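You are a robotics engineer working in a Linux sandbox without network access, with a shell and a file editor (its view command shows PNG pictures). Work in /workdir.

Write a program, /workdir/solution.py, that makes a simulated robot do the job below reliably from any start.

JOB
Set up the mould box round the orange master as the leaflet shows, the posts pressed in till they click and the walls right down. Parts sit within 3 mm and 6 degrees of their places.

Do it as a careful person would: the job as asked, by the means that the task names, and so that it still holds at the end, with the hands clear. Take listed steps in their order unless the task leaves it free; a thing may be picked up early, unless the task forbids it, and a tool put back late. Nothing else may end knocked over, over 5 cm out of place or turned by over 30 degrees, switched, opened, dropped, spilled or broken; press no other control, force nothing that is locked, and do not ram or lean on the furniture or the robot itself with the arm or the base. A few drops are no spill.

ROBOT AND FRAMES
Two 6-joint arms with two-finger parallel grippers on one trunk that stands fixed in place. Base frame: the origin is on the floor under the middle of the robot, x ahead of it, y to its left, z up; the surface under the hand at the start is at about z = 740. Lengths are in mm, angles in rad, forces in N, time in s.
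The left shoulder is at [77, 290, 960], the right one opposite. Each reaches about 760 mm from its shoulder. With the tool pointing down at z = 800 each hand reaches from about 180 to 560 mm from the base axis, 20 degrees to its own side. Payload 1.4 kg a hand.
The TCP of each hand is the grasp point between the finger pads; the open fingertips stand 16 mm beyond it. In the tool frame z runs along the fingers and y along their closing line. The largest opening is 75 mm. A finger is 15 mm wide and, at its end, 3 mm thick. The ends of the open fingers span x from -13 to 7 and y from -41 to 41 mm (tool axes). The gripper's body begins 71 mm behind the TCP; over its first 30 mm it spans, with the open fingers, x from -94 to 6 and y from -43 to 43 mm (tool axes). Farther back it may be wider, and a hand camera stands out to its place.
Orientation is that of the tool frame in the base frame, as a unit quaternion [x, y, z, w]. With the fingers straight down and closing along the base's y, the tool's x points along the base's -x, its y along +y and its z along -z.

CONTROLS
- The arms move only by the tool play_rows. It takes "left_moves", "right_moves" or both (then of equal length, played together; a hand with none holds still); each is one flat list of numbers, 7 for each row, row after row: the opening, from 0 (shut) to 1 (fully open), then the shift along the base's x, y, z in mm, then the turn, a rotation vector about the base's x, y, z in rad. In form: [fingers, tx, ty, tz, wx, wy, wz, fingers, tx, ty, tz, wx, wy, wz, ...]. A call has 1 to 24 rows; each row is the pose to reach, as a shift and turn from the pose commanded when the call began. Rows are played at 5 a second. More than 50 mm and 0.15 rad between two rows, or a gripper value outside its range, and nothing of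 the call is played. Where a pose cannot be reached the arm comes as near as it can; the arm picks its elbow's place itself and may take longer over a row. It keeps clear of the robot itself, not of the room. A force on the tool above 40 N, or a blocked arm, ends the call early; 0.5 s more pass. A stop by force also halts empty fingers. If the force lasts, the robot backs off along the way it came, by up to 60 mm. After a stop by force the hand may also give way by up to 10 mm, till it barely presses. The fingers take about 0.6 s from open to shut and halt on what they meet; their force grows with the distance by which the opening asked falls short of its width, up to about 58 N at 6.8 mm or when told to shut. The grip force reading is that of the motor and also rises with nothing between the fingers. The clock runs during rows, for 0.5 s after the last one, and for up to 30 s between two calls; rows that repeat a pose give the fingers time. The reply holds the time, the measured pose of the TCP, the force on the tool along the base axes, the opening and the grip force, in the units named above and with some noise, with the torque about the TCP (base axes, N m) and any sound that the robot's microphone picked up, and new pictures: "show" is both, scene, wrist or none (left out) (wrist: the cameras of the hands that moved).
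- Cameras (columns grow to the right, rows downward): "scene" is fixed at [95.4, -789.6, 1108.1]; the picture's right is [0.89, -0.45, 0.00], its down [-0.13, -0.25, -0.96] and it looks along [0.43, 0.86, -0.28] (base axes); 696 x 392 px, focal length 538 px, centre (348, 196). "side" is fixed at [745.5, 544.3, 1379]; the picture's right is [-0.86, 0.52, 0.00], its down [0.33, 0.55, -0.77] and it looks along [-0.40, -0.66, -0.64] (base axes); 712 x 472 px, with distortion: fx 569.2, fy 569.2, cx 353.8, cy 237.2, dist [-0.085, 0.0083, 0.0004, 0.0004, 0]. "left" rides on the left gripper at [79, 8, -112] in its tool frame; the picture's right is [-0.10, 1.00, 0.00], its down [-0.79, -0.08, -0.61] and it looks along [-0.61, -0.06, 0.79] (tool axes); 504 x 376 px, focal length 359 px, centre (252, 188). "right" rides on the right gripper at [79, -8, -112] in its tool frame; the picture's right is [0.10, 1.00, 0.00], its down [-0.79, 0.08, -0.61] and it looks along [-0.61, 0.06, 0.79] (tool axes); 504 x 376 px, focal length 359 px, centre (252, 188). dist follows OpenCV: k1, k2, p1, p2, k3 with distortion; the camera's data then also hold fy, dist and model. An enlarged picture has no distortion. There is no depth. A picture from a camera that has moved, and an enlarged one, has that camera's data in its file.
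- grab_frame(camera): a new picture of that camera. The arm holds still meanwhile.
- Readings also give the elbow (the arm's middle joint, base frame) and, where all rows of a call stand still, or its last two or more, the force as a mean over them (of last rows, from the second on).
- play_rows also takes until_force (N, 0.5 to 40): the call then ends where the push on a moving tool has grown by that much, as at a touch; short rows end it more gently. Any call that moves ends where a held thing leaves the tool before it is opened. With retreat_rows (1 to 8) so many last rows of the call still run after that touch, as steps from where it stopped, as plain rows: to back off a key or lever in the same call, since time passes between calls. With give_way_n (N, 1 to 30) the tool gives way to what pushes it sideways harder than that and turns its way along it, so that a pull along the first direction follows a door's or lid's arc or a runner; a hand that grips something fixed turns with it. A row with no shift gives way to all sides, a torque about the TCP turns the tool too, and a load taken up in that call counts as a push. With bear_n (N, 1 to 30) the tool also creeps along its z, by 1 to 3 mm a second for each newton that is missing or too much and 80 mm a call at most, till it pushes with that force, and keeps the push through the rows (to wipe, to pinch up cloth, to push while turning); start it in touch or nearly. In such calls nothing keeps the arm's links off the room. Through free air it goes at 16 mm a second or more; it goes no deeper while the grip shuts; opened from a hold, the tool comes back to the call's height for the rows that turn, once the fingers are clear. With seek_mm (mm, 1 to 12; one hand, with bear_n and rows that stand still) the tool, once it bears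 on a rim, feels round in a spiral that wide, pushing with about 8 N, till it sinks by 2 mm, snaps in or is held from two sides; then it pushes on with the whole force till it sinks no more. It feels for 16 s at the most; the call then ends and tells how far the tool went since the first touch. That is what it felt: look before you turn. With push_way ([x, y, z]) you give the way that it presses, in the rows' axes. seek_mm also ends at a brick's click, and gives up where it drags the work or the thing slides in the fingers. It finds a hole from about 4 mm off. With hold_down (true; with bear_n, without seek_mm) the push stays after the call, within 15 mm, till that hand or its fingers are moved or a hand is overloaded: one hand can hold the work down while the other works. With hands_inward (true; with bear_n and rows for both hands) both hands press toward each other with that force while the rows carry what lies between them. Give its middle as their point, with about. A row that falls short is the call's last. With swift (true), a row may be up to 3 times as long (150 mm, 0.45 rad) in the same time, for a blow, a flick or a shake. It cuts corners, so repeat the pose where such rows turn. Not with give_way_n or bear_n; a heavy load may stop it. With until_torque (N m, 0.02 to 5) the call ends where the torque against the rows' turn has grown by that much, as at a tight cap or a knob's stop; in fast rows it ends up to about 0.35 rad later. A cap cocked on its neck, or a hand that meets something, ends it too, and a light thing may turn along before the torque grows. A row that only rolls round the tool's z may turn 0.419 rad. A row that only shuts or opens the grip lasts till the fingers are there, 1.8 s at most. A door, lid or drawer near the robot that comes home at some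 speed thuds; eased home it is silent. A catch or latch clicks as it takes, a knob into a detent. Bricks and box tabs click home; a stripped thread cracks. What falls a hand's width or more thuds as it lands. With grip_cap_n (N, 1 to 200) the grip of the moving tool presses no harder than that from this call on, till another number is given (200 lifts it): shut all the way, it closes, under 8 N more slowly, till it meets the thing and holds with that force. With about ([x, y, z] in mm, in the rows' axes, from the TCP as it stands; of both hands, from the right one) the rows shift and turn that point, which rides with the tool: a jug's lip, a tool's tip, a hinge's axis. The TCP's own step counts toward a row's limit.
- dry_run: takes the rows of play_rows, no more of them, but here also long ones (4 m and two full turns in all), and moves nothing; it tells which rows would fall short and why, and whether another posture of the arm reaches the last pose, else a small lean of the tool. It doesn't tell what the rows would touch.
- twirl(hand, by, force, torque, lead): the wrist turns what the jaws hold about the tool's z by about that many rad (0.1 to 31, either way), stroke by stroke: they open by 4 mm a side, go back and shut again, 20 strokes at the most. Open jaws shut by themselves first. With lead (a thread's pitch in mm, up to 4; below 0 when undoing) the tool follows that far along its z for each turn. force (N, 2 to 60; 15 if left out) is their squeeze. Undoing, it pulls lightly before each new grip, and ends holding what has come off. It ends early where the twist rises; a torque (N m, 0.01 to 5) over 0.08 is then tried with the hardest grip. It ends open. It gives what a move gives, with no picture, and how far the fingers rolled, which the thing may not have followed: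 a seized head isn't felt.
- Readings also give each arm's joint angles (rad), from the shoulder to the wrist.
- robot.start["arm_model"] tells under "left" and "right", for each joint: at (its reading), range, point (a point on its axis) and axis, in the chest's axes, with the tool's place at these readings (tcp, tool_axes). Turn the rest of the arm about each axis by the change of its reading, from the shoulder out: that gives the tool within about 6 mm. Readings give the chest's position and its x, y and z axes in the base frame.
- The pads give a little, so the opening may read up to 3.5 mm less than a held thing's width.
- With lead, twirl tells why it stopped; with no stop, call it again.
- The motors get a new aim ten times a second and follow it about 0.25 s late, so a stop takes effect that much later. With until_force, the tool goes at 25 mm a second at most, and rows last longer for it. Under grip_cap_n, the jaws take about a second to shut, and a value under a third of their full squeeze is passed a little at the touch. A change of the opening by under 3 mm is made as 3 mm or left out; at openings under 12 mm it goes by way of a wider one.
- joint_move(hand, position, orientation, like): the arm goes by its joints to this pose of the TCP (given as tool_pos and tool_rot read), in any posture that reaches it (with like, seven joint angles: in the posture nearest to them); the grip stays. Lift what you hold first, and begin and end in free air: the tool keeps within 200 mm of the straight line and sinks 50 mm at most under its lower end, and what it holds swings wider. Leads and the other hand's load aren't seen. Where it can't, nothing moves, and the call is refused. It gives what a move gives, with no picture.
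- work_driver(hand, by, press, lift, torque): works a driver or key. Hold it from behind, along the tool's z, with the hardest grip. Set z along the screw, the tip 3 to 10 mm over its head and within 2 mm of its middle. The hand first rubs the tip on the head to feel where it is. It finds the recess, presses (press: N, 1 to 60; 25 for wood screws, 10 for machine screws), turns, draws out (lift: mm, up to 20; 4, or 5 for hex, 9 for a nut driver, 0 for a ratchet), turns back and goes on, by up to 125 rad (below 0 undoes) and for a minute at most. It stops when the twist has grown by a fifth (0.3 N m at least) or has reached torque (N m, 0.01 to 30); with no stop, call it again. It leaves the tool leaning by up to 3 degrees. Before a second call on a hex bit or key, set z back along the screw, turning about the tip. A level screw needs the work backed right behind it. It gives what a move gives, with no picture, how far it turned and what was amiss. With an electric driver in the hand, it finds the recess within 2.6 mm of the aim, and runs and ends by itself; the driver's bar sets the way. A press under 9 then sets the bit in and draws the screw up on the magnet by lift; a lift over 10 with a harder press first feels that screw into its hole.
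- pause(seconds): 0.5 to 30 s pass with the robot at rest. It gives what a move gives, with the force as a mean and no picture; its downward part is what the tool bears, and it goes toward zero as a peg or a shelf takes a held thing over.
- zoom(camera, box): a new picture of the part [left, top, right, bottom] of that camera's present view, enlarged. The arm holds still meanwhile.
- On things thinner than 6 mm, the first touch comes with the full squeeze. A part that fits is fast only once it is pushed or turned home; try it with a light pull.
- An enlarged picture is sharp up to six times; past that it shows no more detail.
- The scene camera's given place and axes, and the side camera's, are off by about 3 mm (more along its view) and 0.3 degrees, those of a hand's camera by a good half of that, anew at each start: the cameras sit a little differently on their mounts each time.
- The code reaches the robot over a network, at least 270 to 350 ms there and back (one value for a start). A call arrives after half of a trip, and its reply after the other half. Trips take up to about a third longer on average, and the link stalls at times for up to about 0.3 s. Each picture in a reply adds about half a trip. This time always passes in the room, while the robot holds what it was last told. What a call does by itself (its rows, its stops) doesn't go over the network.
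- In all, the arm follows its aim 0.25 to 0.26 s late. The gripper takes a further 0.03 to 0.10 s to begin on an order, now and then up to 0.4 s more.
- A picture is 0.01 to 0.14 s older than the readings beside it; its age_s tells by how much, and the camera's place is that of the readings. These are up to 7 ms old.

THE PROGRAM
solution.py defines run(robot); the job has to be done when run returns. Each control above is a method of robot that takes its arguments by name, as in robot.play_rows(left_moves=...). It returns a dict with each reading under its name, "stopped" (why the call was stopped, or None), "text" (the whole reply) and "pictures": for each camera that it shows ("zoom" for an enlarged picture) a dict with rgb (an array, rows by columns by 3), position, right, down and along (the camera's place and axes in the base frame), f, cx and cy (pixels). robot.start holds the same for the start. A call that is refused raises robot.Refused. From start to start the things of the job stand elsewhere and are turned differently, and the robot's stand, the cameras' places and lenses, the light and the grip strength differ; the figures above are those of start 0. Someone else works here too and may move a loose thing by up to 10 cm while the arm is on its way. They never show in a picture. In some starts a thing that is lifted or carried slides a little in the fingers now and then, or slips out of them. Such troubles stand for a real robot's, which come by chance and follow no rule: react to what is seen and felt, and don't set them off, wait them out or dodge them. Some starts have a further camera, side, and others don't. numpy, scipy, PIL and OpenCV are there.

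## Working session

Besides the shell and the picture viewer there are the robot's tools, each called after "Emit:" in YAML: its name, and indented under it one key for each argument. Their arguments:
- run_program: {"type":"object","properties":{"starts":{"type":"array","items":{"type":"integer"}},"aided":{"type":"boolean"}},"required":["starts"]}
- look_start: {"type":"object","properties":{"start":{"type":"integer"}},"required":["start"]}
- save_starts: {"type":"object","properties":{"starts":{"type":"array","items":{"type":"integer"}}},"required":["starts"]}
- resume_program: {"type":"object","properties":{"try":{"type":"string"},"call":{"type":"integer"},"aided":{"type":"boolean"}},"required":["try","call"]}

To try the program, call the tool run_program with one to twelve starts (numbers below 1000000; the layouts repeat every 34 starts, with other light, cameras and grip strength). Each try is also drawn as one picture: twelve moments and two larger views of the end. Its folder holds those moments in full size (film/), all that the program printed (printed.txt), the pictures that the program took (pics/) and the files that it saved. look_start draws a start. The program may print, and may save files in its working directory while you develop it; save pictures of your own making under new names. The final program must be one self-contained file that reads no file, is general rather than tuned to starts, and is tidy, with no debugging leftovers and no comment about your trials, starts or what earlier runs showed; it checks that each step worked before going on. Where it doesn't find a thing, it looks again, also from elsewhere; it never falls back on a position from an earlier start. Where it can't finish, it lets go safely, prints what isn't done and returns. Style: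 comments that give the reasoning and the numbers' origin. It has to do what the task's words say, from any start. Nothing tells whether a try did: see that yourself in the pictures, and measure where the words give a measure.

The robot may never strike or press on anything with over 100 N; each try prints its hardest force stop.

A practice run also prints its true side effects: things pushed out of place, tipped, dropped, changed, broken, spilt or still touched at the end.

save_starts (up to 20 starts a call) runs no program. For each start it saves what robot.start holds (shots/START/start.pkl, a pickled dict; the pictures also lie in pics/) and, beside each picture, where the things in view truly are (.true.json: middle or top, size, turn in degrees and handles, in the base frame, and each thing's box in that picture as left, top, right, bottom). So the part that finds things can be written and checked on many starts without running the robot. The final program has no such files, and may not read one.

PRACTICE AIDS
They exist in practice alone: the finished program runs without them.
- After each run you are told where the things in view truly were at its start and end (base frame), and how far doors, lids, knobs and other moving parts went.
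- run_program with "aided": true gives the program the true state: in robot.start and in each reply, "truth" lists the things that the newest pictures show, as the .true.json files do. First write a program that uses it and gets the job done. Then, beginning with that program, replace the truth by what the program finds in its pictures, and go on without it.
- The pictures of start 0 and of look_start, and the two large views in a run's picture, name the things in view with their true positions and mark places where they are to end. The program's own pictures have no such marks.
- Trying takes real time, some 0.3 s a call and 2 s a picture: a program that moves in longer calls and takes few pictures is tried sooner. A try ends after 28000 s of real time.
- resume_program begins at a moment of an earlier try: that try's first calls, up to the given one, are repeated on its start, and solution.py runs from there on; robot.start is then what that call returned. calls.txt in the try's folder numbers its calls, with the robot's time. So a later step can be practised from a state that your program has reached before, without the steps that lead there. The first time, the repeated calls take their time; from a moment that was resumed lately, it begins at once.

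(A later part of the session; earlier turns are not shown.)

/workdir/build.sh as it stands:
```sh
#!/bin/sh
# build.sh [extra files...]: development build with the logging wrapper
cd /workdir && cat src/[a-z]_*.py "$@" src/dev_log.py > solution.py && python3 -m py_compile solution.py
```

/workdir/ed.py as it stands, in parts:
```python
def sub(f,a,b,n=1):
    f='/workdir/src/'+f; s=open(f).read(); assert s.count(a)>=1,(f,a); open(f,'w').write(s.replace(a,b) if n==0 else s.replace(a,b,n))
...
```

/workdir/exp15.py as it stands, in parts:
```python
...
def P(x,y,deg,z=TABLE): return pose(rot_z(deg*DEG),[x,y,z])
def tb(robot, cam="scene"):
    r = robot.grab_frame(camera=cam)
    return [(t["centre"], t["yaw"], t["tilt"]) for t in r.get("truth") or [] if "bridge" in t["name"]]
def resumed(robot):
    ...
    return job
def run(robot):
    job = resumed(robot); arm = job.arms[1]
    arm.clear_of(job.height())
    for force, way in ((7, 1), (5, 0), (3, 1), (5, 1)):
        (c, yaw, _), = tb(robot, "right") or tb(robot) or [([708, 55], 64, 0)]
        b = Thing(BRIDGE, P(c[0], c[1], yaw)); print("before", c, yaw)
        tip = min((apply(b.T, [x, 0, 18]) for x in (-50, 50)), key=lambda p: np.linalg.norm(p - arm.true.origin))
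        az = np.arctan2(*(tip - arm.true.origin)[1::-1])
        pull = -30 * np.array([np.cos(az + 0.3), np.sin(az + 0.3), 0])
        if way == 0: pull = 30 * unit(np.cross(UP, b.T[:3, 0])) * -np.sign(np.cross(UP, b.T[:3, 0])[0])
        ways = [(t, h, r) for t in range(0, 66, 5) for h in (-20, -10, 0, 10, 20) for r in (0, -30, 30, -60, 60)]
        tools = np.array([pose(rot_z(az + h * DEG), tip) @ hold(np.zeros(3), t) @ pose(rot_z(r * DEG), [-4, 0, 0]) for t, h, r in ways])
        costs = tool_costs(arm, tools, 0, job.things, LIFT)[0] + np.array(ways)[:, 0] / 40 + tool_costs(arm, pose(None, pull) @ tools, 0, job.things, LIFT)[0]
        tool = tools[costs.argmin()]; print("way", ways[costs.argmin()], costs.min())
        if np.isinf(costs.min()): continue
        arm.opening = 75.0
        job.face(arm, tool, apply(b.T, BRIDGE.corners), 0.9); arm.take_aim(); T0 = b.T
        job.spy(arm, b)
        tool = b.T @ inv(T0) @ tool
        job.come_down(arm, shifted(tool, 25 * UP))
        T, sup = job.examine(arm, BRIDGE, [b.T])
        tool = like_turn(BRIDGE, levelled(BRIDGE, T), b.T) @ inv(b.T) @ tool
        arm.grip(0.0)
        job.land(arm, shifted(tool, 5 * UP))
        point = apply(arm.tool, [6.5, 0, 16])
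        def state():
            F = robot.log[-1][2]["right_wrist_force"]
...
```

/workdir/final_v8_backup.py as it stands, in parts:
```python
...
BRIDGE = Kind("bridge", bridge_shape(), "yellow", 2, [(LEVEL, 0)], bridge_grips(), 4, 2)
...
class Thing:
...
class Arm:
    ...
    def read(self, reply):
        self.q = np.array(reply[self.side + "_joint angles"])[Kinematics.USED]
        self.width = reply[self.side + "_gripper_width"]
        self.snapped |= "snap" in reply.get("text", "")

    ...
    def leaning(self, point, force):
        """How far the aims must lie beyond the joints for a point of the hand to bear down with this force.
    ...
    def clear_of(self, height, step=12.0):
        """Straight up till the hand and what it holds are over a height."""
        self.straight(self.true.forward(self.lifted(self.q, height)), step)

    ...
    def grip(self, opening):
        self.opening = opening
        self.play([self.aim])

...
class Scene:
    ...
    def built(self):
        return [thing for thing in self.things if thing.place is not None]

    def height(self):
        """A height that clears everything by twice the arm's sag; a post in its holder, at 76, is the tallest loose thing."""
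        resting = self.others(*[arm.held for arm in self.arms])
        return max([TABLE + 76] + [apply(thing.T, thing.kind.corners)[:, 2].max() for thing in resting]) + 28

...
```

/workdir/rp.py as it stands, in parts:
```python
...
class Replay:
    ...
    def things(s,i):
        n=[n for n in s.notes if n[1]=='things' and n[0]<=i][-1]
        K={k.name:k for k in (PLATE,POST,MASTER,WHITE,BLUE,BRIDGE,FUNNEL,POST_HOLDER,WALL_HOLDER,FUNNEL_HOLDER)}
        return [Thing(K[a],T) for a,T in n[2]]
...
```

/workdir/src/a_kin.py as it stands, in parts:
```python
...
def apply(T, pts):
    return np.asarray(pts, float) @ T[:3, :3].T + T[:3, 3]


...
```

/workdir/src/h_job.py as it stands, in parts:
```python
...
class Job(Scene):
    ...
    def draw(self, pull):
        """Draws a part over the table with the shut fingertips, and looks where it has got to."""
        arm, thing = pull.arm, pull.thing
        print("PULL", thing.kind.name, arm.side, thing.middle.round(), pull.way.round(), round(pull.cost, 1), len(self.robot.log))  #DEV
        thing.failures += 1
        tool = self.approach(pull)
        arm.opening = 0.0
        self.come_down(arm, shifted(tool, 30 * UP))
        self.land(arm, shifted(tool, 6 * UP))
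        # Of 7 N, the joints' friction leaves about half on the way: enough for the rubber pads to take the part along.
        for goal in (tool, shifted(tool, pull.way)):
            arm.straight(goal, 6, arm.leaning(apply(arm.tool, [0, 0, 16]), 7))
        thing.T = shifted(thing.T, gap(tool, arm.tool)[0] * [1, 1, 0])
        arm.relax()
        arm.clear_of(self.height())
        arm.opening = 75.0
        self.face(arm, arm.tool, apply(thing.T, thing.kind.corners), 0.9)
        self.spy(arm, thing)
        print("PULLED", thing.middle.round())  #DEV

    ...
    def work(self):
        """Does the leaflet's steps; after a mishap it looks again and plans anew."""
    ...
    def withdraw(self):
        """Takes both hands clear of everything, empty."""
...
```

```bash
cd /workdir; python3 - <<'E'
s=open('exp15.py').read()
head=s[:s.index("def run(robot):")]
open('exp16.py','w').write(head+'''def run(robot):
    job = resumed(robot); arm = job.arms[1]
    arm.grip(75.0)
    arm.clear_of(job.height())
    (c, yaw, _), = tb(robot, "right") or tb(robot) or [([708, 55], 64, 0)]
    print("bridge", c, yaw)
    job.things.append(Thing(BRIDGE, P(c[0], c[1], yaw)))
    job.calibrate = lambda: None
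    real = job.find_all
    def once():
        job.find_all = real
    job.find_all = once
    try:
        job.work()
    except job.mishaps as trouble:
        print("Stopped", trouble)
    job.withdraw()
    print([(t.kind.name, t.home) for t in job.built()])
''')
E
./build.sh exp_s187.py exp16.py
```

```text
(no output)
```

Emit:
resume_program:
  try: "026_start187"
  call: 689
  aided: true

```text
start 187: the program ran to its end; ended at 1787 s after 240 calls; force stops 0; side effects: none; picture: runs/037_start187/film.png
truly, at the start (base frame, mm): mould base plate middle [506.0, 110.0, 752.0], turned 180.0 degrees; fluted master model middle [608.0, 243.0, 756.0], turned 160.0 degrees; long white wall middle [391.0, -45.0, 774.0], turned -110.0 degrees; notched blue wall middle [436.0, -62.0, 774.0], turned -110.0 degrees; long white wall middle [481.0, -79.0, 774.0], turned -110.0 degrees; notched blue wall middle [526.0, -95.0, 774.0], turned -110.0 degrees; yellow bridge bar middle [662.0, 43.0, 749.0], turned 82.0 degrees; red pouring funnel middle [687.0, 462.0, 763.0], turned 97.0 degrees; slotted corner post middle [417.0, 337.0, 750.0], turned 17.0 degrees; slotted corner post middle [385.0, 268.0, 750.0], turned 66.0 degrees; slotted corner post middle [495.0, 389.0, 750.0], turned 87.0 degrees; slotted corner post middle [528.0, 264.0, 783.0], turned -90.0 degrees; post holder middle [502.0, 290.0, 750.0], turned -90.0 degrees; wall holder middle [459.0, -70.0, 750.0], turned -110.0 degrees; funnel holder middle [616.0, 355.0, 752.0], turned -90.0 degrees; small orange stud middle [491.0, -278.0, 760.0], turned -90.0 degrees
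truly, at the end (base frame, mm): mould base plate middle [506.0, 110.0, 752.0], turned 180.0 degrees; fluted master model middle [506.0, 110.0, 772.0], turned 160.0 degrees; long white wall middle [507.0, 152.0, 782.0], turned 0.0 degrees; notched blue wall middle [451.0, 111.0, 782.0], turned -90.0 degrees; long white wall middle [505.0, 68.0, 782.0], turned 179.0 degrees; notched blue wall middle [561.0, 110.0, 782.0], turned -90.0 degrees; yellow bridge bar middle [506.0, 110.0, 805.0], turned 180.0 degrees; red pouring funnel middle [507.0, 110.0, 822.0], turned 81.0 degrees; slotted corner post middle [451.0, 153.0, 780.0], turned 90.0 degrees; slotted corner post middle [561.0, 152.0, 780.0], turned 180.0 degrees; slotted corner post middle [451.0, 69.0, 780.0], turned 180.0 degrees; slotted corner post middle [561.0, 68.0, 780.0], turned -90.0 degrees; small orange stud middle [491.0, -362.0, 760.0], turned -90.0 degrees; large teal stud middle [491.0, -320.0, 760.0], turned -90.0 degrees; large teal stud middle [533.0, -362.0, 760.0], turned -90.0 degrees; small orange stud middle [491.0, -278.0, 760.0], turned -90.0 degrees
bridge [708.0, 55.0, 749.0] 64.0
PULL bridge left [708.  55. 749.] [-45.   0.   0.] 80.0 4
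TROUBLE Stopped the left arm stopped: stopped in row 8 (left hand): the arm was blocke 17
PULL bridge left [706.  54. 749.] [-45.   0.   0.] 78.7 20
TROUBLE Stopped the left arm stopped: stopped in row 8 (left hand): the arm was blocke 30
PULL bridge left [708.  54. 749.] [-45.   0.   0.] 78.9 33
TROUBLE Stopped the left arm stopped: stopped in row 24 (left hand): the arm was block 47
PULL bridge left [709.  53. 749.] [-45.   0.   0.] 78.7 50
TROUBLE Trouble the bridge lies otherwise than it did 57
TROUBLE Moved no way was found to move a bridge 59
[('post', True), ('post', True), ('post', True), ('post', True), ('master', True), ('white wall', True), ('white wall', True), ('blue wall', True), ('blue wall', True), ('bridge', np.True_), ('funnel', np.True_)]
cpu 43 s, wall 244 s, 240 calls {'play_rows': [134, 137.4], 'grab_frame': [49, 30.5], 'joint_move': [14, 4.8], 'zoom': [43, 27.2]}
```

```bash
cd /workdir; cat nl.py; cat /tmp/mm.py; python3 - <<'E'
import pickle,numpy as np
np.set_printoptions(precision=1,suppress=True,linewidth=200)
d=pickle.load(open('runs/037_start187/log.pkl','rb'))
for i,(n,kw,r) in enumerate(d['log'][:62]):
    if n in('play_rows','joint_move'):
        rows=kw.get('left_moves') or kw.get('right_moves')
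        print(i,n,[k for k in kw if k not in('left_moves','right_moves')], 'L' if 'left_moves' in kw else 'R', len(rows or [])//7, np.array((rows or [0]*7)[-7:]), np.array(r['left_tool_pos']), np.array(r['left_wrist_force']), r['left_gripper_width'], np.array(r['left_joint angles']).round(2), (r['stopped'] or '')[:200])
    else: print(i,n,kw.get('camera'))
for n in d['notes']:
    if n[0]<130 and n[1] in('move','trouble','gripped','landed','near'): print(n[0],n[1],[x if not hasattr(x,'shape') or x.size<5 else '' for x in n[2:5]])
E
```

```text
import sys,pickle,numpy as np
from scipy.spatial.transform import Rotation
np.set_printoptions(precision=1,suppress=True,linewidth=220)
def g(A,B): return np.r_[B[:3,3]-A[:3,3],np.degrees(Rotation.from_matrix(B[:3,:3]@A[:3,:3].T).as_rotvec())]
def d6(v): v=np.array(np.r_[v],float); v[3:]=np.degrees(v[3:]); return v
MID={'post':23.5,'master':16,'white wall':26,'blue wall':26,'bridge':9,'funnel':23}
def terr(D,i,held,P,tool):
    tr=D['log'][i][2].get('truth')
    if not tr or not held: return ()
    T=tool@held[1]; m=T[:3,3]+T[:3,2]*MID[held[0]]
    pl=[t for t in tr if 'base plate' in t['name']]; pa=[t for t in tr if held[0] in t['name'] and 'holder' not in t['name']]
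    if not pl or not pa: return ()
    pa=min(pa,key=lambda t:np.linalg.norm(t['centre']-m))
    e=(m-P[:3,3]-[0,0,12])-(np.array(pa['centre'])-pl[0]['centre'])
    R=T[:3,:3] if held[0] in('white wall','blue wall','bridge') else np.eye(3)
    return ('ERR',e@R)
def jerr(D,i,name,T,P):
    """estimate - truth of the part relative to the plate"""
    tr=None
    for j in (i,i-1):
        tr=D['log'][j][2].get('truth')
        if tr and any('base plate' in t['name'] for t in tr) and any(name in t['name'] for t in tr): break
    if not tr: return ()
    m=T[:3,3]+T[:3,2]*MID[name]
    pl=[t for t in tr if 'base plate' in t['name']]; pa=[t for t in tr if name in t['name'] and 'holder' not in t['name']]
    if not pl or not pa: return ()
    pa=min(pa,key=lambda t:np.linalg.norm(t['centre']-m))
    e=(m-P[:3,3]-[0,0,12])-(np.array(pa['centre'])-pl[0]['centre'])
    R=T[:3,:3] if name in('white wall','blue wall','bridge') else np.eye(3)
    return ('ERR',e@R)
def show(d,lo=0,hi=10**9,only=None,skip=('spot','examine','cand','confirm','holders','things','nudge')):
    D=pickle.load(open(d+'/log.pkl','rb'))
    held=None
    for n in D['notes']:
        i,k=n[:2]; a=n[2:]
        if k=='held': held=(a[1],a[4] if a[2]>0.4 else a[3])
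        if k=='move' or k=='placed': held=None
        if not lo<=i<=hi or (k not in only if only else k in skip): continue
        if k=='plate': a=(a[0][0],'%.2f'%a[1],g(a[2],a[3]))
        elif k=='joint': a=(a[0],np.array2string(a[1],precision=2),a[2],g(a[3],a[4]))+jerr(D,i,a[0],a[4],a[5])
        elif k=='held': a=(a[1],'%.2f'%a[2],g(a[3],a[4]))
        elif k=='take': a=(a[0],a[1],g(a[2],a[3]),a[5])
        elif k=='move': a=(a[0],a[1],'%.1f'%a[2],'tilt %.0f'%np.degrees(np.arccos(-a[3][2,2])),None if a[4] is None else a[4][:2,3])
        elif k in('landed',): a=(d6(a[0]),)
        elif k=='gripped': a=(a[0],d6(a[1]))
        elif k in('sunk0','sunk','pressed','off'): a=(d6(a[0]),)+a[1:]
        elif k=='press':
            r=D['log'][i][2]; sd='left' if 'left_moves' in D['log'][i][1] else 'right'
            a=(a[0],d6(a[1]),r[sd+'_wrist_force'],[l for l in r['text'].split('\n') if 'heard' in l])
        elif k=='placed': a=(a[0],'%.2f'%a[1],d6(a[2]))
        elif k=='cand': a=(a[1],'%.2f %.2f'%a[2:4],a[4][:3,3])
        elif k=='confirm': a=(a[0],'%.2f %.1f'%a[1:3],a[3][:3,3])
        elif k=='check': a=(a[0],a[1],'%.2f %.2f'%a[2:4],d6(a[4]))
        elif k=='fallen?': a=(a[0],'%.2f'%a[1],a[2])
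        elif k=='fallen': a=(a[0],'%.2f'%a[1])+((a[2][:3,3],'up',np.round(a[2][2,:3],2).tolist()) if a[2] is not None else ())
        elif k=='pass': a=(a[0],a[1],'%.1f'%a[2],a[3][:3,3],'z',np.round(a[3][:3,2],2).tolist(),'taker z',np.round(a[4][:3,2],2).tolist())
        elif k=='examine': a=(a[0][0],a[1],a[2][:3,3],' '.join('%.2f'%f[1] for f in a[3]),g(a[2],max(a[3],key=lambda f:f[1])[0]))
        print(i,k,*a)
    return D
if __name__=='__main__':
    a=sys.argv[1:]; show(a[0],*[int(x) for x in a[1:3]],only=a[3].split(',') if len(a)>3 else None)
import glob,os,re,sys
from PIL import Image, ImageDraw
def mont(run,lo,hi,out,n=12,zoom=False):
    L=[l.split() for l in open(run+'/calls.txt')]
    calls=[(int(l[0]),l[3]) for l in L if l[3] in('grab_frame','zoom')]
    fs=sorted([f for f in glob.glob(run+'/pics/*.png') if not os.path.basename(f).startswith('000_')],key=lambda f:int(os.path.basename(f).split('_')[0]))
    assert len(calls)==len(fs),(len(calls),len(fs))
    sel=[(c,f) for (c,k),f in zip(calls,fs) if lo<=c<=hi and (zoom or k=='grab_frame')][:n]
    W,H=378,282
    im=Image.new('RGB',(W*4,H*((len(sel)+3)//4)))
    for i,(c,f) in enumerate(sel):
        p=Image.open(f).convert('RGB').resize((W,H)); ImageDraw.Draw(p).text((4,4),'call %d %s'%(c,os.path.basename(f)),fill=(255,0,0)); im.paste(p,(W*(i%4),H*(i//4)))
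    im.save(out)
if __name__=='__main__':
    mont(sys.argv[1],int(sys.argv[2]),int(sys.argv[3]),sys.argv[4],int(sys.argv[5]) if len(sys.argv)>5 else 12,len(sys.argv)>6)
0 start None
1 play_rows [] R 1 [1. 0. 0. 0. 0. 0. 0.] [287.  440.5 959.5] [1.8 0.7 1. ] 74.9 [-0.6  0.2  0.   1.7  1.2  1.6 -0. ] 
2 play_rows [] R 14 [  1.   -1.3  -0.6 111.4   0.   -0.    0. ] [286.8 440.5 959.5] [1.7 1.1 0.3] 74.9 [-0.6  0.2  0.   1.7  1.2  1.6 -0. ] 
3 grab_frame right
4 play_rows [] R 6 [ 1.  -5.1 -2.   0.1 -0.   0.   0. ] [286.7 440.5 959.5] [1.7 0.8 0.7] 74.9 [-0.6  0.2  0.   1.7  1.2  1.6 -0. ] 
5 joint_move ['hand', 'position', 'orientation', 'like'] R 0 [0 0 0 0 0 0 0] [286.6 440.5 959.5] [2.2 0.3 1. ] 74.9 [-0.6  0.2  0.   1.7  1.2  1.6 -0. ] 
6 play_rows [] R 20 [   1.  -358.1 -425.6   87.5   -0.     0.8   -1.1] [286.5 440.5 959.5] [1.6 0.2 0.6] 74.9 [-0.6  0.1  0.   1.7  1.2  1.6 -0. ] 
7 play_rows [] L 5 [ 1.  0.  0.  0. -0. -0. -0.] [286.3 440.7 959.5] [1.1 1.4 0.5] 74.9 [-0.6  0.1  0.   1.7  1.2  1.6 -0. ] 
8 joint_move ['hand', 'position', 'orientation', 'like'] R 0 [0 0 0 0 0 0 0] [286.5 440.7 959.4] [-2.8 -1.9 -1.3] 74.9 [-0.6  0.2  0.   1.7  1.2  1.6 -0. ] 
9 play_rows [] L 18 [   1.   313.3 -341.4 -101.7    0.    -0.5   -0.9] [598.  103.  861.3] [-4.6  2.2 -0.4] 74.9 [ 0.3  1.   0.   0.8  0.8  1.6 -0.1] 
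10 joint_move ['hand', 'position', 'orientation', 'like'] R 0 [0 0 0 0 0 0 0] [598.1 102.9 861.4] [-4.8  2.   0. ] 74.9 [ 0.3  1.   0.   0.8  0.8  1.6 -0.1] 
11 grab_frame left
12 zoom left
13 zoom left
14 play_rows [] L 17 [  0.  125.9   8.4 -74.1   0.4  -0.7  -1. ] [728.1 104.9 795.3] [-1.3  0.   0.6] 0.0 [ 0.3  1.3  0.   0.9  0.1  1.3 -1.3] 
15 play_rows [] L 7 [  0.    2.8  -3.  -17.4  -0.   -0.    0. ] [727.4 104.6 770.4] [-4.7  1.5  1.3] 0.0 [ 0.3  1.3  0.   0.8  0.1  1.3 -1.3] 
16 play_rows [] L 8 [  0.  -51.3  14.8 -88.4   0.1   0.2   0. ] [730.5 103.8 766.7] [ 2.6 -1.1  0.1] 0.0 [ 0.3  1.3  0.   0.8  0.   1.3 -1.3] stopped in row 8 (left hand): the arm was blocked; the commanded pose is now the measured one
17 play_rows [] L 1 [0.1 0.  0.  0.  0.  0.  0. ] [731.6 103.4 768.5] [0.8 0.3 0.3] 7.9 [ 0.3  1.3  0.   0.8  0.   1.3 -1.3] 
18 play_rows [] L 12 [  0.1   2.9  -0.8 100.5  -0.   -0.   -0. ] [726.  105.7 842.3] [-0.4 -0.6 -1.2] 7.9 [ 0.3  1.2  0.   0.8  0.2  1.3 -1.3] 
19 play_rows [] R 5 [ 1.   4.1  0.4 -2.1  0.  -0.   0. ] [726.1 105.7 842.8] [-0.9  0.6 -2.8] 7.9 [ 0.3  1.2  0.   0.8  0.2  1.3 -1.3] 
20 play_rows [] L 7 [ 1.  -5.9  3.1 23.6  0.   0.   0. ] [721.3 107.4 868.1] [-1.  -0.7 -1.3] 74.9 [ 0.3  1.1  0.   0.8  0.4  1.3 -1.3] 
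21 joint_move ['hand', 'position', 'orientation', 'like'] R 0 [0 0 0 0 0 0 0] [724.5 106.2 875.4] [-4.4  1.7 -2.4] 74.9 [ 0.3  1.1  0.   0.8  0.4  1.3 -1.3] 
22 play_rows [] L 15 [   1.  -131.9   -3.5  -23.7   -0.4    0.7    1.1] [597.5 102.7 859.9] [ 3.2 -0.5  0.6] 74.9 [ 0.3  1.   0.   0.8  0.8  1.6 -0.1] 
23 joint_move ['hand', 'position', 'orientation', 'like'] R 0 [0 0 0 0 0 0 0] [597.4 102.7 860. ] [ 3.4 -0.9  0.2] 74.9 [ 0.3  1.   0.   0.8  0.8  1.6 -0.1] 
24 grab_frame left
25 zoom left
26 zoom left
27 play_rows [] L 17 [  0.  133.8   5.2 -82.4   0.4  -0.7  -1.1] [731.5 104.8 798.6] [-0.6 -0.6  1.2] 0.0 [ 0.3  1.3  0.   0.8  0.1  1.2 -1.3] 
28 play_rows [] L 7 [  0.    2.7  -2.9 -17.4  -0.   -0.    0. ] [730.6 103.5 771.1] [-5.4  1.4  2.5] 0.0 [ 0.3  1.4  0.   0.8  0.1  1.2 -1.3] 
29 play_rows [] L 8 [  0.  -48.7  14.1 -85.9   0.1   0.2   0. ] [732.9 103.1 766.8] [ 3.3 -0.2 -0.5] 0.0 [ 0.3  1.4  0.   0.8  0.1  1.2 -1.3] stopped in row 8 (left hand): the arm was blocked; the commanded pose is now the measured one
30 play_rows [] L 1 [0.1 0.  0.  0.  0.  0.  0. ] [734.1 103.4 768.4] [-0.4  0.6  0.4] 7.9 [ 0.3  1.4  0.   0.8  0.1  1.2 -1.3] 
31 play_rows [] L 12 [  0.1   2.7  -0.7 100.5  -0.   -0.   -0. ] [729.5 104.7 845. ] [-0.6  0.4 -2.7] 7.9 [ 0.3  1.2  0.   0.8  0.3  1.2 -1.3] 
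32 play_rows [] R 5 [ 1.   0.3  1.1 -1.2  0.   0.   0. ] [729.6 104.7 845.4] [-1.  -0.6 -2.3] 7.9 [ 0.3  1.2  0.   0.8  0.3  1.2 -1.3] 
33 play_rows [] L 7 [ 1.  -5.   2.8 23.6  0.   0.   0. ] [724.6 106.  867.9] [-0.3  0.3 -1.6] 74.9 [ 0.3  1.2  0.   0.7  0.4  1.2 -1.3] 
34 joint_move ['hand', 'position', 'orientation', 'like'] R 0 [0 0 0 0 0 0 0] [727.1 105.5 874.8] [-2.   0.6 -1.9] 74.9 [ 0.3  1.2  0.   0.7  0.4  1.2 -1.3] 
35 play_rows [] L 15 [   1.  -133.7   -3.1  -24.2   -0.4    0.7    1.1] [598.9 102.2 858.4] [ 4.5 -1.   0.3] 74.9 [ 0.3  1.   0.   0.8  0.8  1.6 -0.1] 
36 joint_move ['hand', 'position', 'orientation', 'like'] R 0 [0 0 0 0 0 0 0] [598.9 102.1 858.5] [ 3.5 -1.4 -0.8] 74.9 [ 0.3  1.   0.   0.8  0.8  1.6 -0.1] 
37 grab_frame left
38 zoom left
39 zoom left
40 play_rows [] L 17 [  0.  134.1   4.1 -81.8   0.4  -0.7  -1.1] [733.9 103.4 797.2] [ 1.8 -1.2  0.5] 0.0 [ 0.3  1.3  0.   0.8  0.1  1.2 -1.3] 
41 play_rows [] L 7 [  0.    2.7  -3.  -17.4  -0.   -0.    0. ] [733.9 102.2 775.6] [-3.9  1.5  2.2] 0.0 [ 0.3  1.4  0.   0.8  0.1  1.2 -1.3] 
42 play_rows [] L 3 [ 0.  -2.6  0.9  5.   0.   0.   0. ] [732.7 102.9 774.4] [-0.6  0.3 -0.6] 0.0 [ 0.3  1.4  0.   0.8  0.1  1.2 -1.3] 
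43 play_rows [] L 3 [ 0.   1.  -0.8  1.5 -0.  -0.   0. ] [732.4 102.5 774.1] [-2.   0.9  0. ] 0.0 [ 0.3  1.4  0.   0.8  0.1  1.2 -1.3] 
44 play_rows [] L 3 [ 0.  -0.6  1.6 -1.3  0.  -0.  -0. ] [731.9 103.3 773.1] [-2.6  1.   0.4] 0.0 [ 0.3  1.4  0.   0.8  0.1  1.2 -1.3] 
45 play_rows [] L 8 [  0.  -46.6  11.2 -91.3   0.    0.2   0. ] [731.2 103.7 761.2] [-6.1  2.2  9. ] 0.0 [ 0.3  1.4  0.   0.8  0.1  1.2 -1.3] 
46 play_rows [] L 24 [  0.  -34.3   0.5  12.6   0.   -0.    0. ] [707.3 107.1 766.7] [ 1.  -0.8 -0.2] 0.0 [ 0.3  1.2  0.   1.1 -0.1  1.3 -1.3] stopped in row 24 (left hand): the arm was blocked; the commanded pose is now the measured one
47 play_rows [] L 1 [0.1 0.  0.  0.  0.  0.  0. ] [707.8 107.6 767.6] [1.9 0.3 0.3] 7.9 [ 0.3  1.2  0.   1.1 -0.1  1.3 -1.3] 
48 play_rows [] L 12 [ 0.1  3.1 -0.9 99.6 -0.  -0.  -0. ] [703.1 108.7 845.5] [-0.9 -0.1 -1.7] 7.9 [ 0.3  1.   0.   1.1  0.1  1.3 -1.3] 
49 play_rows [] R 5 [ 1.   0.4  0.1 -0.  -0.   0.   0. ] [703.3 108.7 845.9] [-0.1  0.9 -1.9] 7.9 [ 0.3  1.   0.   1.1  0.1  1.3 -1.3] 
50 play_rows [] L 6 [ 1.  -5.2  1.5 24.3  0.   0.   0. ] [698.6 109.9 870. ] [ 0.3 -0.5 -0.4] 74.9 [ 0.3  1.   0.   1.1  0.2  1.3 -1.3] 
51 joint_move ['hand', 'position', 'orientation', 'like'] R 0 [0 0 0 0 0 0 0] [700.6 109.1 873.2] [ 2.5 -1.  -1.8] 74.9 [ 0.3  1.   0.   1.1  0.2  1.3 -1.3] 
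52 play_rows [] L 16 [   1.  -105.5   -7.1  -33.1   -0.4    0.7    1.1] [600.9 101.4 861.1] [-5.4  2.7 -1. ] 74.9 [ 0.3  1.   0.   0.8  0.8  1.6 -0.1] 
53 joint_move ['hand', 'position', 'orientation', 'like'] R 0 [0 0 0 0 0 0 0] [600.7 101.4 861.3] [ 0.9 -0.5 -0.1] 74.9 [ 0.3  1.   0.   0.8  0.8  1.6 -0.1] 
54 grab_frame left
55 zoom left
56 zoom left
57 play_rows [] L 5 [ 1.   1.3  1.2  4.5 -0.  -0.  -0. ] [601.  102.  861.1] [ 0.6 -0.4 -0.4] 74.9 [ 0.3  1.   0.   0.8  0.8  1.6 -0.1] 
58 play_rows [] R 5 [ 1.  -0.2  0.1  0.  -0.   0.  -0. ] [601.  102.  861.1] [ 0.4 -0.5  0.1] 74.9 [ 0.3  1.   0.   0.8  0.8  1.6 -0.1] 
59 play_rows [] L 5 [ 1.  -0.1 -0.2  0.3 -0.   0.  -0. ] [600.9 101.5 861.2] [-0.8  0.5 -0.3] 74.9 [ 0.3  1.   0.   0.8  0.8  1.6 -0.1] 
60 play_rows [] R 5 [ 1.  -0.5  0.3 -0.4  0.   0.  -0. ] [600.9 101.5 861.2] [-1.8  0.2 -0.7] 74.9 [ 0.3  1.   0.   0.8  0.8  1.6 -0.1] 
61 play_rows [] L 9 [   1.  -150.6   39.5   47.2    0.2    0.4   -0. ] [452.3 141.3 903.6] [ 4.6 -1.4  0.4] 74.9 [ 0.4  0.8  0.   1.1  1.2  1.6 -0.1] 
16 trouble ['the left arm stopped: stopped in row 8 (left hand): the arm was blocked; the commanded pose is now the measured one']
29 trouble ['the left arm stopped: stopped in row 8 (left hand): the arm was blocked; the commanded pose is now the measured one']
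46 trouble ['the left arm stopped: stopped in row 24 (left hand): the arm was blocked; the commanded pose is now the measured one']
56 trouble ['the bridge lies otherwise than it did']
58 trouble ['no way was found to move a bridge']
126 move ['bridge', 'right', np.float64(48.34893199536514)]
```

View /workdir/runs/037_start187/film.png

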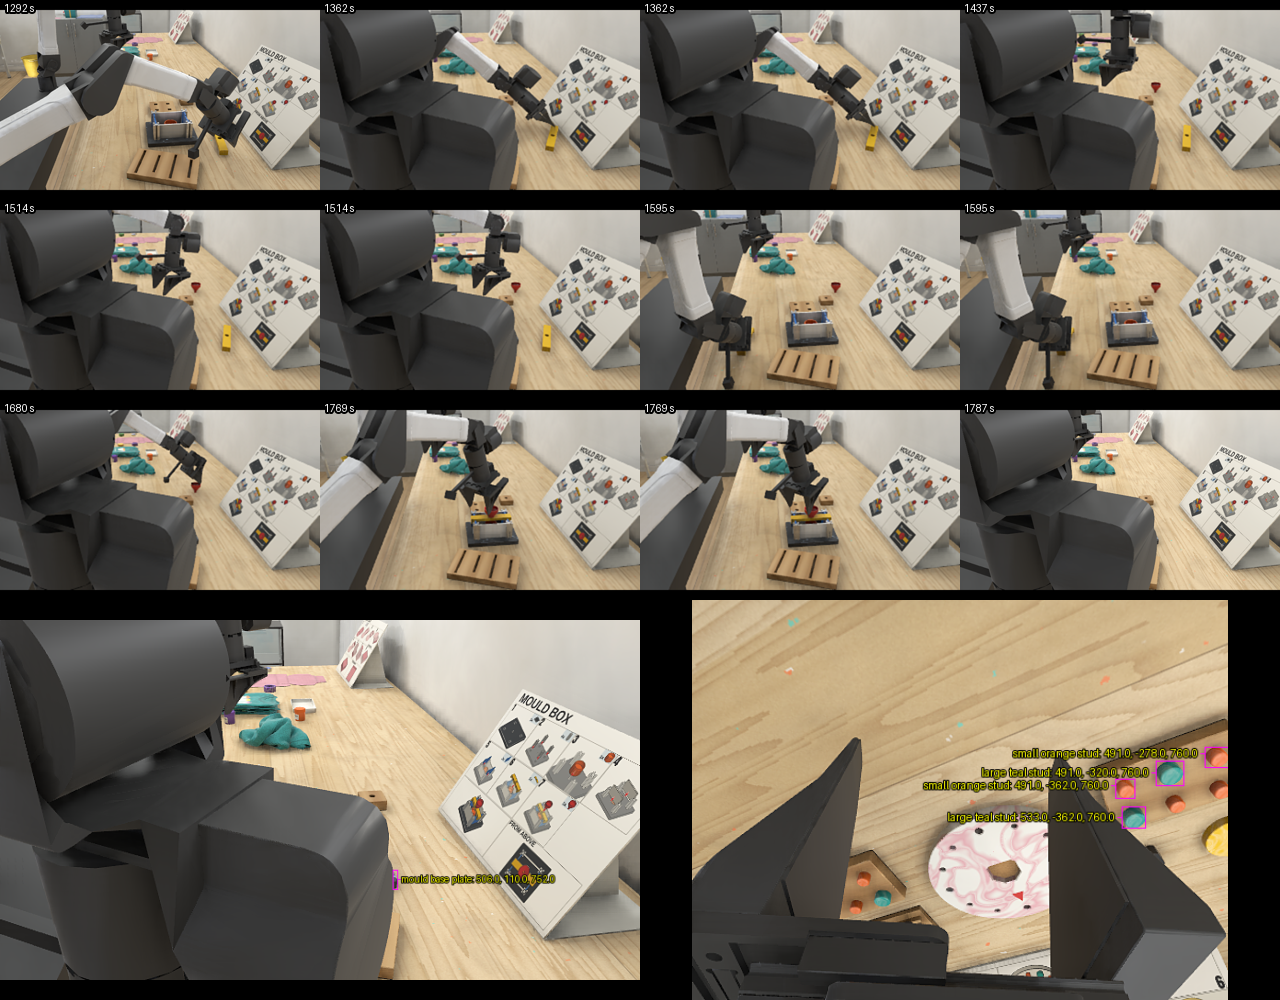

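```bash
cd /workdir; cat src/f_arm.py; for r in 033 034 035; do python3 - <<E
import pickle,numpy as np
np.set_printoptions(precision=1,suppress=True,linewidth=200)
d=pickle.load(open('runs/${r}_start187/log.pkl','rb'))
for i,(n,kw,r) in enumerate(d['log']):
    if n=='play_rows' and 'right_moves' in kw and r.get('right_gripper_width',70)<2 and r['right_tool_pos'][2]<785:
        rows=kw['right_moves']; print('$r',i,len(rows)//7,np.array(rows[-6:]),np.array(r['right_tool_pos']),np.array(r['right_wrist_force']),(r['stopped'] or '')[:60])
E
done
```

```text
# ---------------------------------------------------------------- moving an arm

class Trouble(Exception):
    """A move didn't go as planned; the job looks again and makes a new plan."""


class Moved(Trouble):
    """The things aren't as they were last seen, and have to be found anew."""


class Missing(Moved):
    """A part hasn't been found anywhere on the table."""


class Stopped(Trouble):
    """The robot ended a move early: by force, or to keep clear of itself."""


class Arm:
    """One arm. Its commands are kept as joint angles, since friction and give are the joints' own."""
    # Figures of this robot's joints. A sliding joint stops LAG short of its aim, give or take SCATTER.
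    LAG = np.array([0.26, 0.78, 0.45, 0.36, 0.36, 0.32]) * DEG
    SCATTER = np.array([0.12, 0.25, 0.3, 0.2, 0.15, 0.15]) * DEG
    STIFFNESS = np.array([75, 75, 75, 11, 11, 11]) * 1000.0        # N mm per rad that the aim lies off
    GAINS = np.array([-0.55, 0, -0.5, -0.9, -0.2, 0]) * DEG     # play and sag, see Kinematics.errors

    def __init__(self, robot, side):
        self.robot, self.side = robot, side
        self.motors = Kinematics(robot.start, side)                 # as the robot reckons
        self.true = Kinematics(robot.start, side, self.GAINS)       # with the errors that the pictures show
        self.solve = self.true.inverse
        self.held, self.in_hand, self.snapped = None, None, False
        self.shunned = []           # tool poses at which something has gone wrong
        self.far = 625.0            # nothing is mapped beyond this x: the leaflet may stand there, leaning back 1 in 2
        # Where it waits: beside the robot and high up, out of the other arm's way.
        outward = np.sign(self.true.origin[1])
        self.berth = self.solve(pose(rot_z(0.5 * outward) @ np.diag([-1.0, 1, -1]), [290, 440 * outward, 960]))[0][0]
        self.read(robot.start)
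        self.aim, self.aim_known, self.opening = self.q, False, 75.0
        self.lens = View(robot.start["pictures"][side])
        read_tool = pose(Rotation.from_quat(robot.start[side + "_tool_rot"]).as_matrix(), robot.start[side + "_tool_pos"])
        self.given_mount = self.mount = inv(read_tool) @ self.lens.pose

    def read(self, reply):
        self.q = np.array(reply[self.side + "_joint angles"])[Kinematics.USED]
        self.width = reply[self.side + "_gripper_width"]
        self.snapped |= "snap" in reply.get("text", "")

    @property
    def tool(self):
        return self.true.forward(self.q)

    @property
    def part(self):
        return self.tool @ self.in_hand

    def play(self, aims):
        """Plays joint aims, one a row; steps near a row's limits of 50 mm and 0.15 rad are split."""
        rows = []
        # The elbow may be led a little past its least bend, but no aim may lie outside a joint's range.
        low = self.motors.low.copy()
        low[2] = Kinematics.LEAST_BEND - np.arctan2(*Kinematics.FORE) + np.pi / 2 - 0.03
        aims = np.clip(aims, low + 0.005, self.motors.high - 0.005)
        for a, b in zip([self.aim, *aims], aims):
            shift, turn = gap(self.motors.forward(a), self.motors.forward(b))
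            n = 1 + int(max(np.linalg.norm(shift) / 46, np.linalg.norm(turn) / 0.14))
            rows += list(np.linspace(a, b, n + 1)[1:])
        for first in range(0, len(rows), 24):
            start, some = self.motors.forward(self.aim), rows[first:first + 24]
            moves = [float(v) for T in self.motors.chain(some)[0] for v in np.r_[self.opening / 75, np.r_[gap(start, T)]]]
            reply = self.robot.play_rows(**{self.side + "_moves": moves})
            self.read(reply)
            stopped = reply["stopped"] or "out of reach" in reply["text"] and "a row was out of reach"
            if stopped:
                # The robot has set its own aim near where the arm stands.
                self.aim, self.aim_known = self.q, False
            else:
                self.aim = some[-1]
            # The thinnest part reads 3.8 mm.
            if self.held and self.width < 2:
                thing = self.let_go()
                thing.astray = True
                raise Moved("the %s slipped out" % thing.kind.name)
            if stopped:
                raise Stopped("the %s arm stopped: %s" % (self.side, stopped))

    def let_go(self):
        """Leaves the held thing on the books where it is now."""
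        thing, self.held.T, self.held = self.held, self.part, None
        return thing

    def take_aim(self):
        """In free air, before fine work: rows are relative to the robot's aim, which only joint_move sets outright.

        The robot moves that aim itself at a stop, and by some millimetres at times on long ways.
        """
        T = self.motors.forward(self.aim)
        try:
            self.read(self.robot.joint_move(hand=self.side, position=T[:3, 3].tolist(),
                                            orientation=Rotation.from_matrix(T[:3, :3]).as_quat().tolist(),
                                            like=np.insert(self.aim, 2, 0).tolist()))
            self.aim_known = True
        except self.robot.Refused:
            pass

    def leaning(self, point, force):
        """How far the aims must lie beyond the joints for a point of the hand to bear down with this force.

        The robot calls an arm blocked if a joint lies 0.16 rad off its aim. A slanting push spares a slanting wrist.
        """
        forces = np.array([(x, y, -force) for x in range(-8, 9) for y in range(-8, 9)])
        leans = forces @ self.true.jacobian(self.q, point)[:3] / self.STIFFNESS
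        return leans[np.argmin(np.hypot(*forces[:, :2].T) + 300 * np.maximum(np.abs(leans).max(1) - 0.125, 0))]

    def follow(self, path, step=40.0, lean=0.0):
        """Goes along joint angles (n, 6) at about `step` mm a row, each aim led by its joint's lag and by `lean`."""
        path = np.vstack([self.q, path])
        tools = self.true.chain(path)[0]
        turns = np.linalg.norm(np.diff(path, axis=0), axis=1)
        way = np.r_[0, np.cumsum(np.maximum(np.linalg.norm(np.diff(tools[:, :3, 3], axis=0), axis=1), 300 * turns) + 1e-6)]
        n = int(np.ceil(way[-1] / step)) + 2
        # Three rows each to speed up and to slow down, so that the soft joints don't swing.
        speed = np.minimum(np.minimum(np.arange(n) + 1, n - np.arange(n)), 3.0)
        stops = np.r_[0, np.cumsum(speed)] * way[-1] / speed.sum()
        rows = np.stack([np.interp(stops, way, joint) for joint in path.T], 1)
        aims, lead, turned = [], np.zeros(6), rows[0]
        for row in rows[1:]:
            # A joint that has hardly anywhere to go is left sticking where it is.
            going = np.abs(row - turned) > 0.15 * DEG
            lead, turned = np.where(going, np.sign(row - turned) * self.LAG, lead), np.where(going, row, turned)
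            aims.append(row + lead + lean)
        self.play(aims + aims[-1:] * 2)         # the arm needs 0.9 s to come to rest

    def line(self, start, end):
        """Joint angles along the straight way between two tool poses."""
        return self.solve([between(start, end, s) for s in np.linspace(0, 1, 9)[1:]])[0]

    def straight(self, goal, step=20.0, lean=0.0):
        self.follow(self.line(self.tool, goal), step, lean)

    def rise(self, height, step=20.0):
        self.straight(shifted(self.tool, height * UP), step)

    def lowest(self, tools):
        """How high the hand and what it holds are at their lowest, less the rise of the robot's platform or of the leaflet."""
        points = np.vstack(hand_solids(self.opening) + ([apply(self.in_hand, self.held.kind.corners)] if self.held else []))
        world = points @ tools[:, :3, :3].transpose(0, 2, 1) + tools[:, None, :3, 3]
        x, z = world[:, :, 0], world[:, :, 2]
        return (z - np.clip(3.5 * (195 - x), 0, 70) - np.maximum(2 * (x - self.far) - 70, 0)).min(1)

    def lifted(self, q, height):
        """The same postures, raised as far as needed to clear a height; at full reach they come inward."""
        tools = self.true.chain(q)[0]
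        for _ in range(3):
            tools[:, 2, 3] += np.maximum(height - self.lowest(self.true.chain(q)[0]), 0)
            q = self.solve(tools)[0]
        return q

    def above(self, tool, height):
        """A tool pose, raised as far as needed to clear a height."""
        return self.true.forward(self.lifted(self.solve(tool)[0], height))

    def clear_of(self, height, step=12.0):
        """Straight up till the hand and what it holds are over a height."""
        self.straight(self.true.forward(self.lifted(self.q, height)), step)

    def travel(self, goal, height):
        """Up to a height that clears the things, across by the joints, and down to the goal."""
        if not self.aim_known:
            self.clear_of(height, 20)
            self.take_aim()
        across = self.lifted(np.linspace(*self.lifted(np.vstack([self.q, self.solve(goal)[0]]), height), 25), height)
        first, last = self.true.chain(across[[0, -1]])[0]
        self.follow(np.vstack([self.line(self.tool, first), across, self.line(last, goal)]))
        self.aim_known &= np.abs(self.aim - self.q).max() < 2.5 * DEG      # thrice the greatest lag

    def nudge(self, errors):
        """One small move that makes errors(q) least; a joint that moves lands a little off, so few are moved."""
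        now = errors(self.q)
        slopes = np.stack([(errors(self.q + 1e-3 * e) - now) / 1e-3 for e in np.eye(6)], 1)
        best, least = np.zeros(6), np.inf
        for moved in np.array(list(product((False, True), repeat=6))[1:]):
            A = slopes[:, moved]
            turn = np.linalg.solve(A.T @ A + np.eye(moved.sum()) / (6 * DEG) ** 2, -A.T @ now)
            cost = ((now + A @ turn) ** 2).sum() + ((A * self.SCATTER[moved]) ** 2).sum()
            if cost < least:
                best, least = np.zeros(6), cost
                best[moved] = turn
        aim = self.q + best + np.sign(best) * self.LAG
        # A joint that stuck though it was asked the same way before is asked a little harder.
        stuck = np.sign(best) * (self.aim - aim) > -0.1 * DEG
        self.play([np.where(stuck & (best != 0), self.aim + np.sign(best) * 0.15 * DEG, aim)] * 3)

    def settle(self, errors, tries):
        """Nudges till no error is over 1; tells whether that was reached."""
        for _ in range(tries):
            if np.abs(errors(self.q)).max() < 1:
                return True
            self.robot.note("nudge", errors(self.q))  #DEV
            self.nudge(errors)
        return np.abs(errors(self.q)).max() < 1

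    def sunk(self, q, point, depth):
        """The joint angles at which the shoulder alone has lowered a point (tool axes) by `depth`."""
        rate = self.true.jacobian(q, apply(self.true.forward(q), point))[2, 1]
        return q - np.eye(6)[1] * depth / rate

    def sink(self, point, depth):
        """Lowers by the shoulder alone: the other joints stick, so the way is an arc that is known exactly."""
        goal = self.aim.copy()
        goal[1] = self.sunk(self.q, point, depth)[1] + self.LAG[1]
        self.play([*np.linspace(self.aim, goal, 6)[1:], goal, goal])

    def relax(self):
        """Takes the aim back to where the arm stands, so that it won't jump when the fingers open."""
        self.play([*np.linspace(self.aim, self.q, 4)[1:], self.q])

    def grip(self, opening):
        self.opening = opening
        self.play([self.aim])

    def aimed(self, target, azimuth, slant, distance, roll=0.0):
        """Tool pose that shows the target clear of the fingers, in the middle of the picture's upper half."""
        ray = unit(self.mount[:3, :3] @ [0, -0.24, 1])
        R = rot_z(azimuth) @ rot([0, np.arcsin(-ray[0]) - slant * DEG, 0]) @ np.diag([-1.0, 1, -1]) @ rot(roll * DEG * ray)
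        return pose(R, target - R @ (self.mount[:3, 3] + distance * ray))

    def facing(self, height, target, distance, turn=0.0, slant=0.0, roll=0.0):
        """Tool pose within reach that shows the target, with the hand above a height (None if there is none).

        It looks `turn` degrees aside from the shoulder's line, from at least that distance and `slant` off the vertical.
        """
        azimuth = np.arctan2(*(target - self.true.origin)[1::-1]) + turn * DEG
        for steep, back in sorted(product(np.arange(slant, 70, 5), range(0, 200, 20)), key=lambda way: way[0] + way[1] / 5):
            T = self.aimed(target, azimuth, steep, distance + back, roll)
            if self.solve(T)[1][0] > 0.05 and self.lowest(T[None])[0] > height:
                return T
        return None

    def body(self, q):
        """Balls (middles, radii) that hold the arm and its hand in each of these postures."""
        tools, joints, _ = self.true.chain(q)
        links = np.concatenate([np.linspace(joints[:, k], joints[:, k + 1], 7) for k in (1, 2, 3)]).reshape(-1, 3)
        hand = np.vstack([apply(T, hand_points(75)[0][::25]) for T in tools])
        return np.vstack([links, hand]), np.r_[np.full(len(links), 60.0), np.full(len(hand), 12.0)]

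    def sees(self, tools, points):
        """For each tool pose the share of the points that lie in the camera's picture; a grazing sight counts less."""
        cameras = tools @ self.mount
        rays = points - cameras[:, None, :3, 3]
        steep = np.clip(-2 * unit(rays)[:, :, 2], 0, 1) ** 2
        return (self.lens.inside(self.lens.pixels(rays @ cameras[:, :3, :3]), 8) * steep).mean(1)

    def view(self, picture):
        """The picture, with the camera where it truly is."""
        view = View(picture)
        view.q = self.motors.inverse(view.pose @ inv(self.given_mount))[0][0]
        view.tool = self.true.forward(view.q)
        view.side = self.side  #DEV
        view.pose = view.tool @ self.mount
        # The fingers recede behind their pads, so a thin wall shows between them to its far end.
        view.covers = [(hand_shape(round(max(self.width + 1, 9))), view.tool, 0.0 if self.held else 1.5)]
        return view

    def picture(self):
        return self.view(self.robot.grab_frame(camera=self.side)["pictures"][self.side])

    def zoom(self, points, most=4.0):
        """An enlarged picture that holds the points, as far as the camera sees them."""
        self.lens.pose, size = self.tool @ self.mount, self.lens.size
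        pixels = np.clip(self.lens.project(points), 0, size)
        share = np.clip(((np.ptp(pixels, axis=0) + 24) / size).max(), 1 / most, 1)
        if share > 0.85:
            return self.picture()
        corner = np.clip((pixels.min(0) + pixels.max(0) - share * size) / 2, 0, (1 - share) * size)
        box = [int(v) for v in (*corner, *(corner + share * size))]
        return self.view(self.robot.zoom(camera=self.side, box=box)["pictures"]["zoom"])

    def find_mount(self, view):
        """The open fingers show how far the camera sits from its given place. Tells whether they did."""
        view.covers = []
        T, support = fit([(view, [])], finger_edges(), view.tool, (2, 2, 2, 0.15, 0.15, 0.15), 5, view.tool[:3, :3])
        if support > 0.6:
            self.mount = pose(None, -(inv(view.tool) @ T)[:3, 3]) @ self.mount
        return support > 0.6
034 13 6 [ -2.2  -1.2 -21.5  -0.    0.   -0. ] [679.7   2.  778.1] [0.9 0.4 2.1] 
034 14 6 [-13.3  -7.3 -33.3  -0.    0.1   0. ] [680.7   0.4 771.9] [-5.2 -2.1  4.4] 
034 16 16 [-28.   16.7  11.2  -0.   -0.   -0. ] [659.1   9.6 772.6] [4.8 1.5 1.3] 
034 18 4 [22.1  1.1 27.6  0.  -0.1 -0. ] [660.2   8.5 773.6] [-0.4 -1.2  0.3] 
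034 31 6 [  3.2   1.6 -14.4   0.   -0.   -0. ] [672.    6.8 781. ] [-1.1  0.   1.5] 
034 32 3 [-2.9  0.9  4.3 -0.   0.   0. ] [669.1   6.7 778.6] [-0.7 -0.5 -0.6] 
034 33 3 [ 2.8 -0.9  2.2 -0.  -0.  -0. ] [670.8   5.8 779.5] [ 0.2 -0.4  0.8] 
034 34 6 [-18.5  -6.6 -45.9  -0.    0.1   0. ] [668.8   5.2 771.9] [-2.4 -0.8  5.1] 
034 36 18 [-20.7 -13.6  11.6   0.   -0.   -0. ] [649.7  -4.8 772.3] [3.2 1.9 1.5] 
034 38 4 [17.8  8.9 26.9  0.  -0.1  0. ] [650.3  -4.4 773.6] [-0.2  0.2 -0.4] 
034 51 6 [  0.9  -3.8 -20.2   0.    0.   -0. ] [687.2  47.3 776.7] [-4.8 -2.6  1. ] 
034 52 3 [-0.4  2.   6.3  0.  -0.   0. ] [688.3  48.7 779.3] [ 1.8  0.7 -0.3] 
034 53 7 [-30.8 -19.  -77.4  -0.1   0.2  -0. ] [685.4  47.7 768.1] [-3.8 -1.8  6.6] 
034 55 22 [-20.5  -7.8  15.2   0.   -0.    0. ] [670.5  30.2 771. ] [8.6 3.8 1.7] 
034 57 4 [34.3  6.4 53.2  0.1 -0.1 -0. ] [672.7  28.5 773.2] [-0.9 -0.6  0. ] 
035 13 6 [ -3.2   2.  -21.3  -0.    0.   -0. ] [682.5   6.  779.4] [ 0.6 -0.7  2.1] 
035 14 7 [-39.2 -22.8 -78.   -0.1   0.2  -0. ] [681.6   3.1 770. ] [-4.4 -2.4  9. ] 
035 16 11 [-5.6 -6.2 12.1  0.  -0.   0. ] [676.6  -0.2 770.1] [3.5 2.7 5.4] 
035 18 10 [ -3.3 -10.2   3.9  -0.   -0.   -0. ] [669.5  -8.8 770.3] [3.8 2.7 4.7] 
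035 20 9 [-10.9   1.3   2.    0.    0.    0. ] [660.5 -11.9 770.3] [3.2 2.6 3.8] 
035 22 4 [40.3 21.  63.   0.1 -0.2  0. ] [661.9 -10.8 773.3] [ 0.8  0.6 -0.2] 
035 35 6 [ -2.1  -1.  -21.6  -0.   -0.    0. ] [658.7  -6.5 776.1] [ 0.9 -0.3  1.3] 
035 36 7 [-24.7 -13.  -49.7  -0.1   0.1  -0. ] [657.7  -7.4 768.6] [-1.2  0.   6.4] 
035 38 9 [-8.   7.  11.3  0.  -0.  -0. ] [655.4  -4.1 769.3] [5.  1.5 2.2] 
035 40 9 [-10.3   5.3  -0.1   0.    0.    0. ] [647.7  -2.3 768.8] [ 1.6 -0.4  3.8] 
035 42 8 [-12.7   4.1  -2.   -0.    0.    0. ] [639.6   1.1 769.1] [ 4.6 -0.7  3.1] 
035 44 4 [38.6  7.9 46.   0.1 -0.2 -0. ] [641.1   0.3 771.1] [-2.2 -0.6  0.8] 
035 57 6 [ -0.9  -1.  -19.7  -0.    0.   -0. ] [650.9  -0.8 780. ] [-0.2  0.5  1.2] 
035 58 5 [-13.6  -5.4 -28.7  -0.    0.1   0. ] [650.6  -1.1 773.3] [-4.8 -3.   4.4] 
035 60 11 [-5.  -9.  11.4  0.  -0.  -0. ] [646.3  -6.  774.1] [3.9 3.  1.3] 
035 62 10 [-8.7 -6.3 -0.5  0.   0.  -0. ] [637.7 -16.4 771.7] [1.8 0.6 0.9] 
035 64 9 [-7.8 -7.4 -0.3 -0.  -0.   0. ] [622.7 -25.2 757. ] [4.  2.7 0.3] 
035 66 4 [ 8.9  7.7  7.3  0.  -0.   0. ] [622.2 -24.  757.2] [-1.3 -0.7 -0.1] 
035 79 6 [ -1.1  -0.8 -19.9  -0.    0.   -0. ] [653.1  -1.2 779.9] [-0.4 -0.3  1.2] 
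035 80 7 [-29.2 -13.  -53.5  -0.1   0.1  -0. ] [650.   -1.6 771.3] [-4.4 -3.2  6.7] 
035 82 9 [-3.  -6.8 14.4  0.  -0.   0. ] [647.   -5.8 772.1] [4.2 2.2 3.5] 
035 84 9 [-8.6 -7.4 -0.5  0.   0.  -0. ] [639.2 -11.6 771.9] [3.2 3.2 3.2] 
035 86 9 [-7.9 -8.4 -0.4 -0.   0.  -0. ] [630.6 -18.7 771.7] [3.2 2.4 3.2] 
035 88 4 [29.9 20.6 44.4  0.1 -0.2  0. ] [631.8 -17.7 773.8] [-0.6  0.4 -0.6] 
```

```bash
cd /workdir; python3 - <<'E'
from ed import *
sub('h_job.py',"# Of 7 N, the joints' friction leaves about half on the way: enough for the rubber pads to take the part along.","# Of 5 N, the joints' friction leaves about 3 on the way: enough for the rubber pads to take the part along.")
sub('h_job.py',"arm.leaning(apply(arm.tool, [0, 0, 16]), 7))","arm.leaning(apply(arm.tool, [0, 0, 16]), 5))")
E
./build.sh exp_s187.py exp16.py
```

```text
(no output)
```

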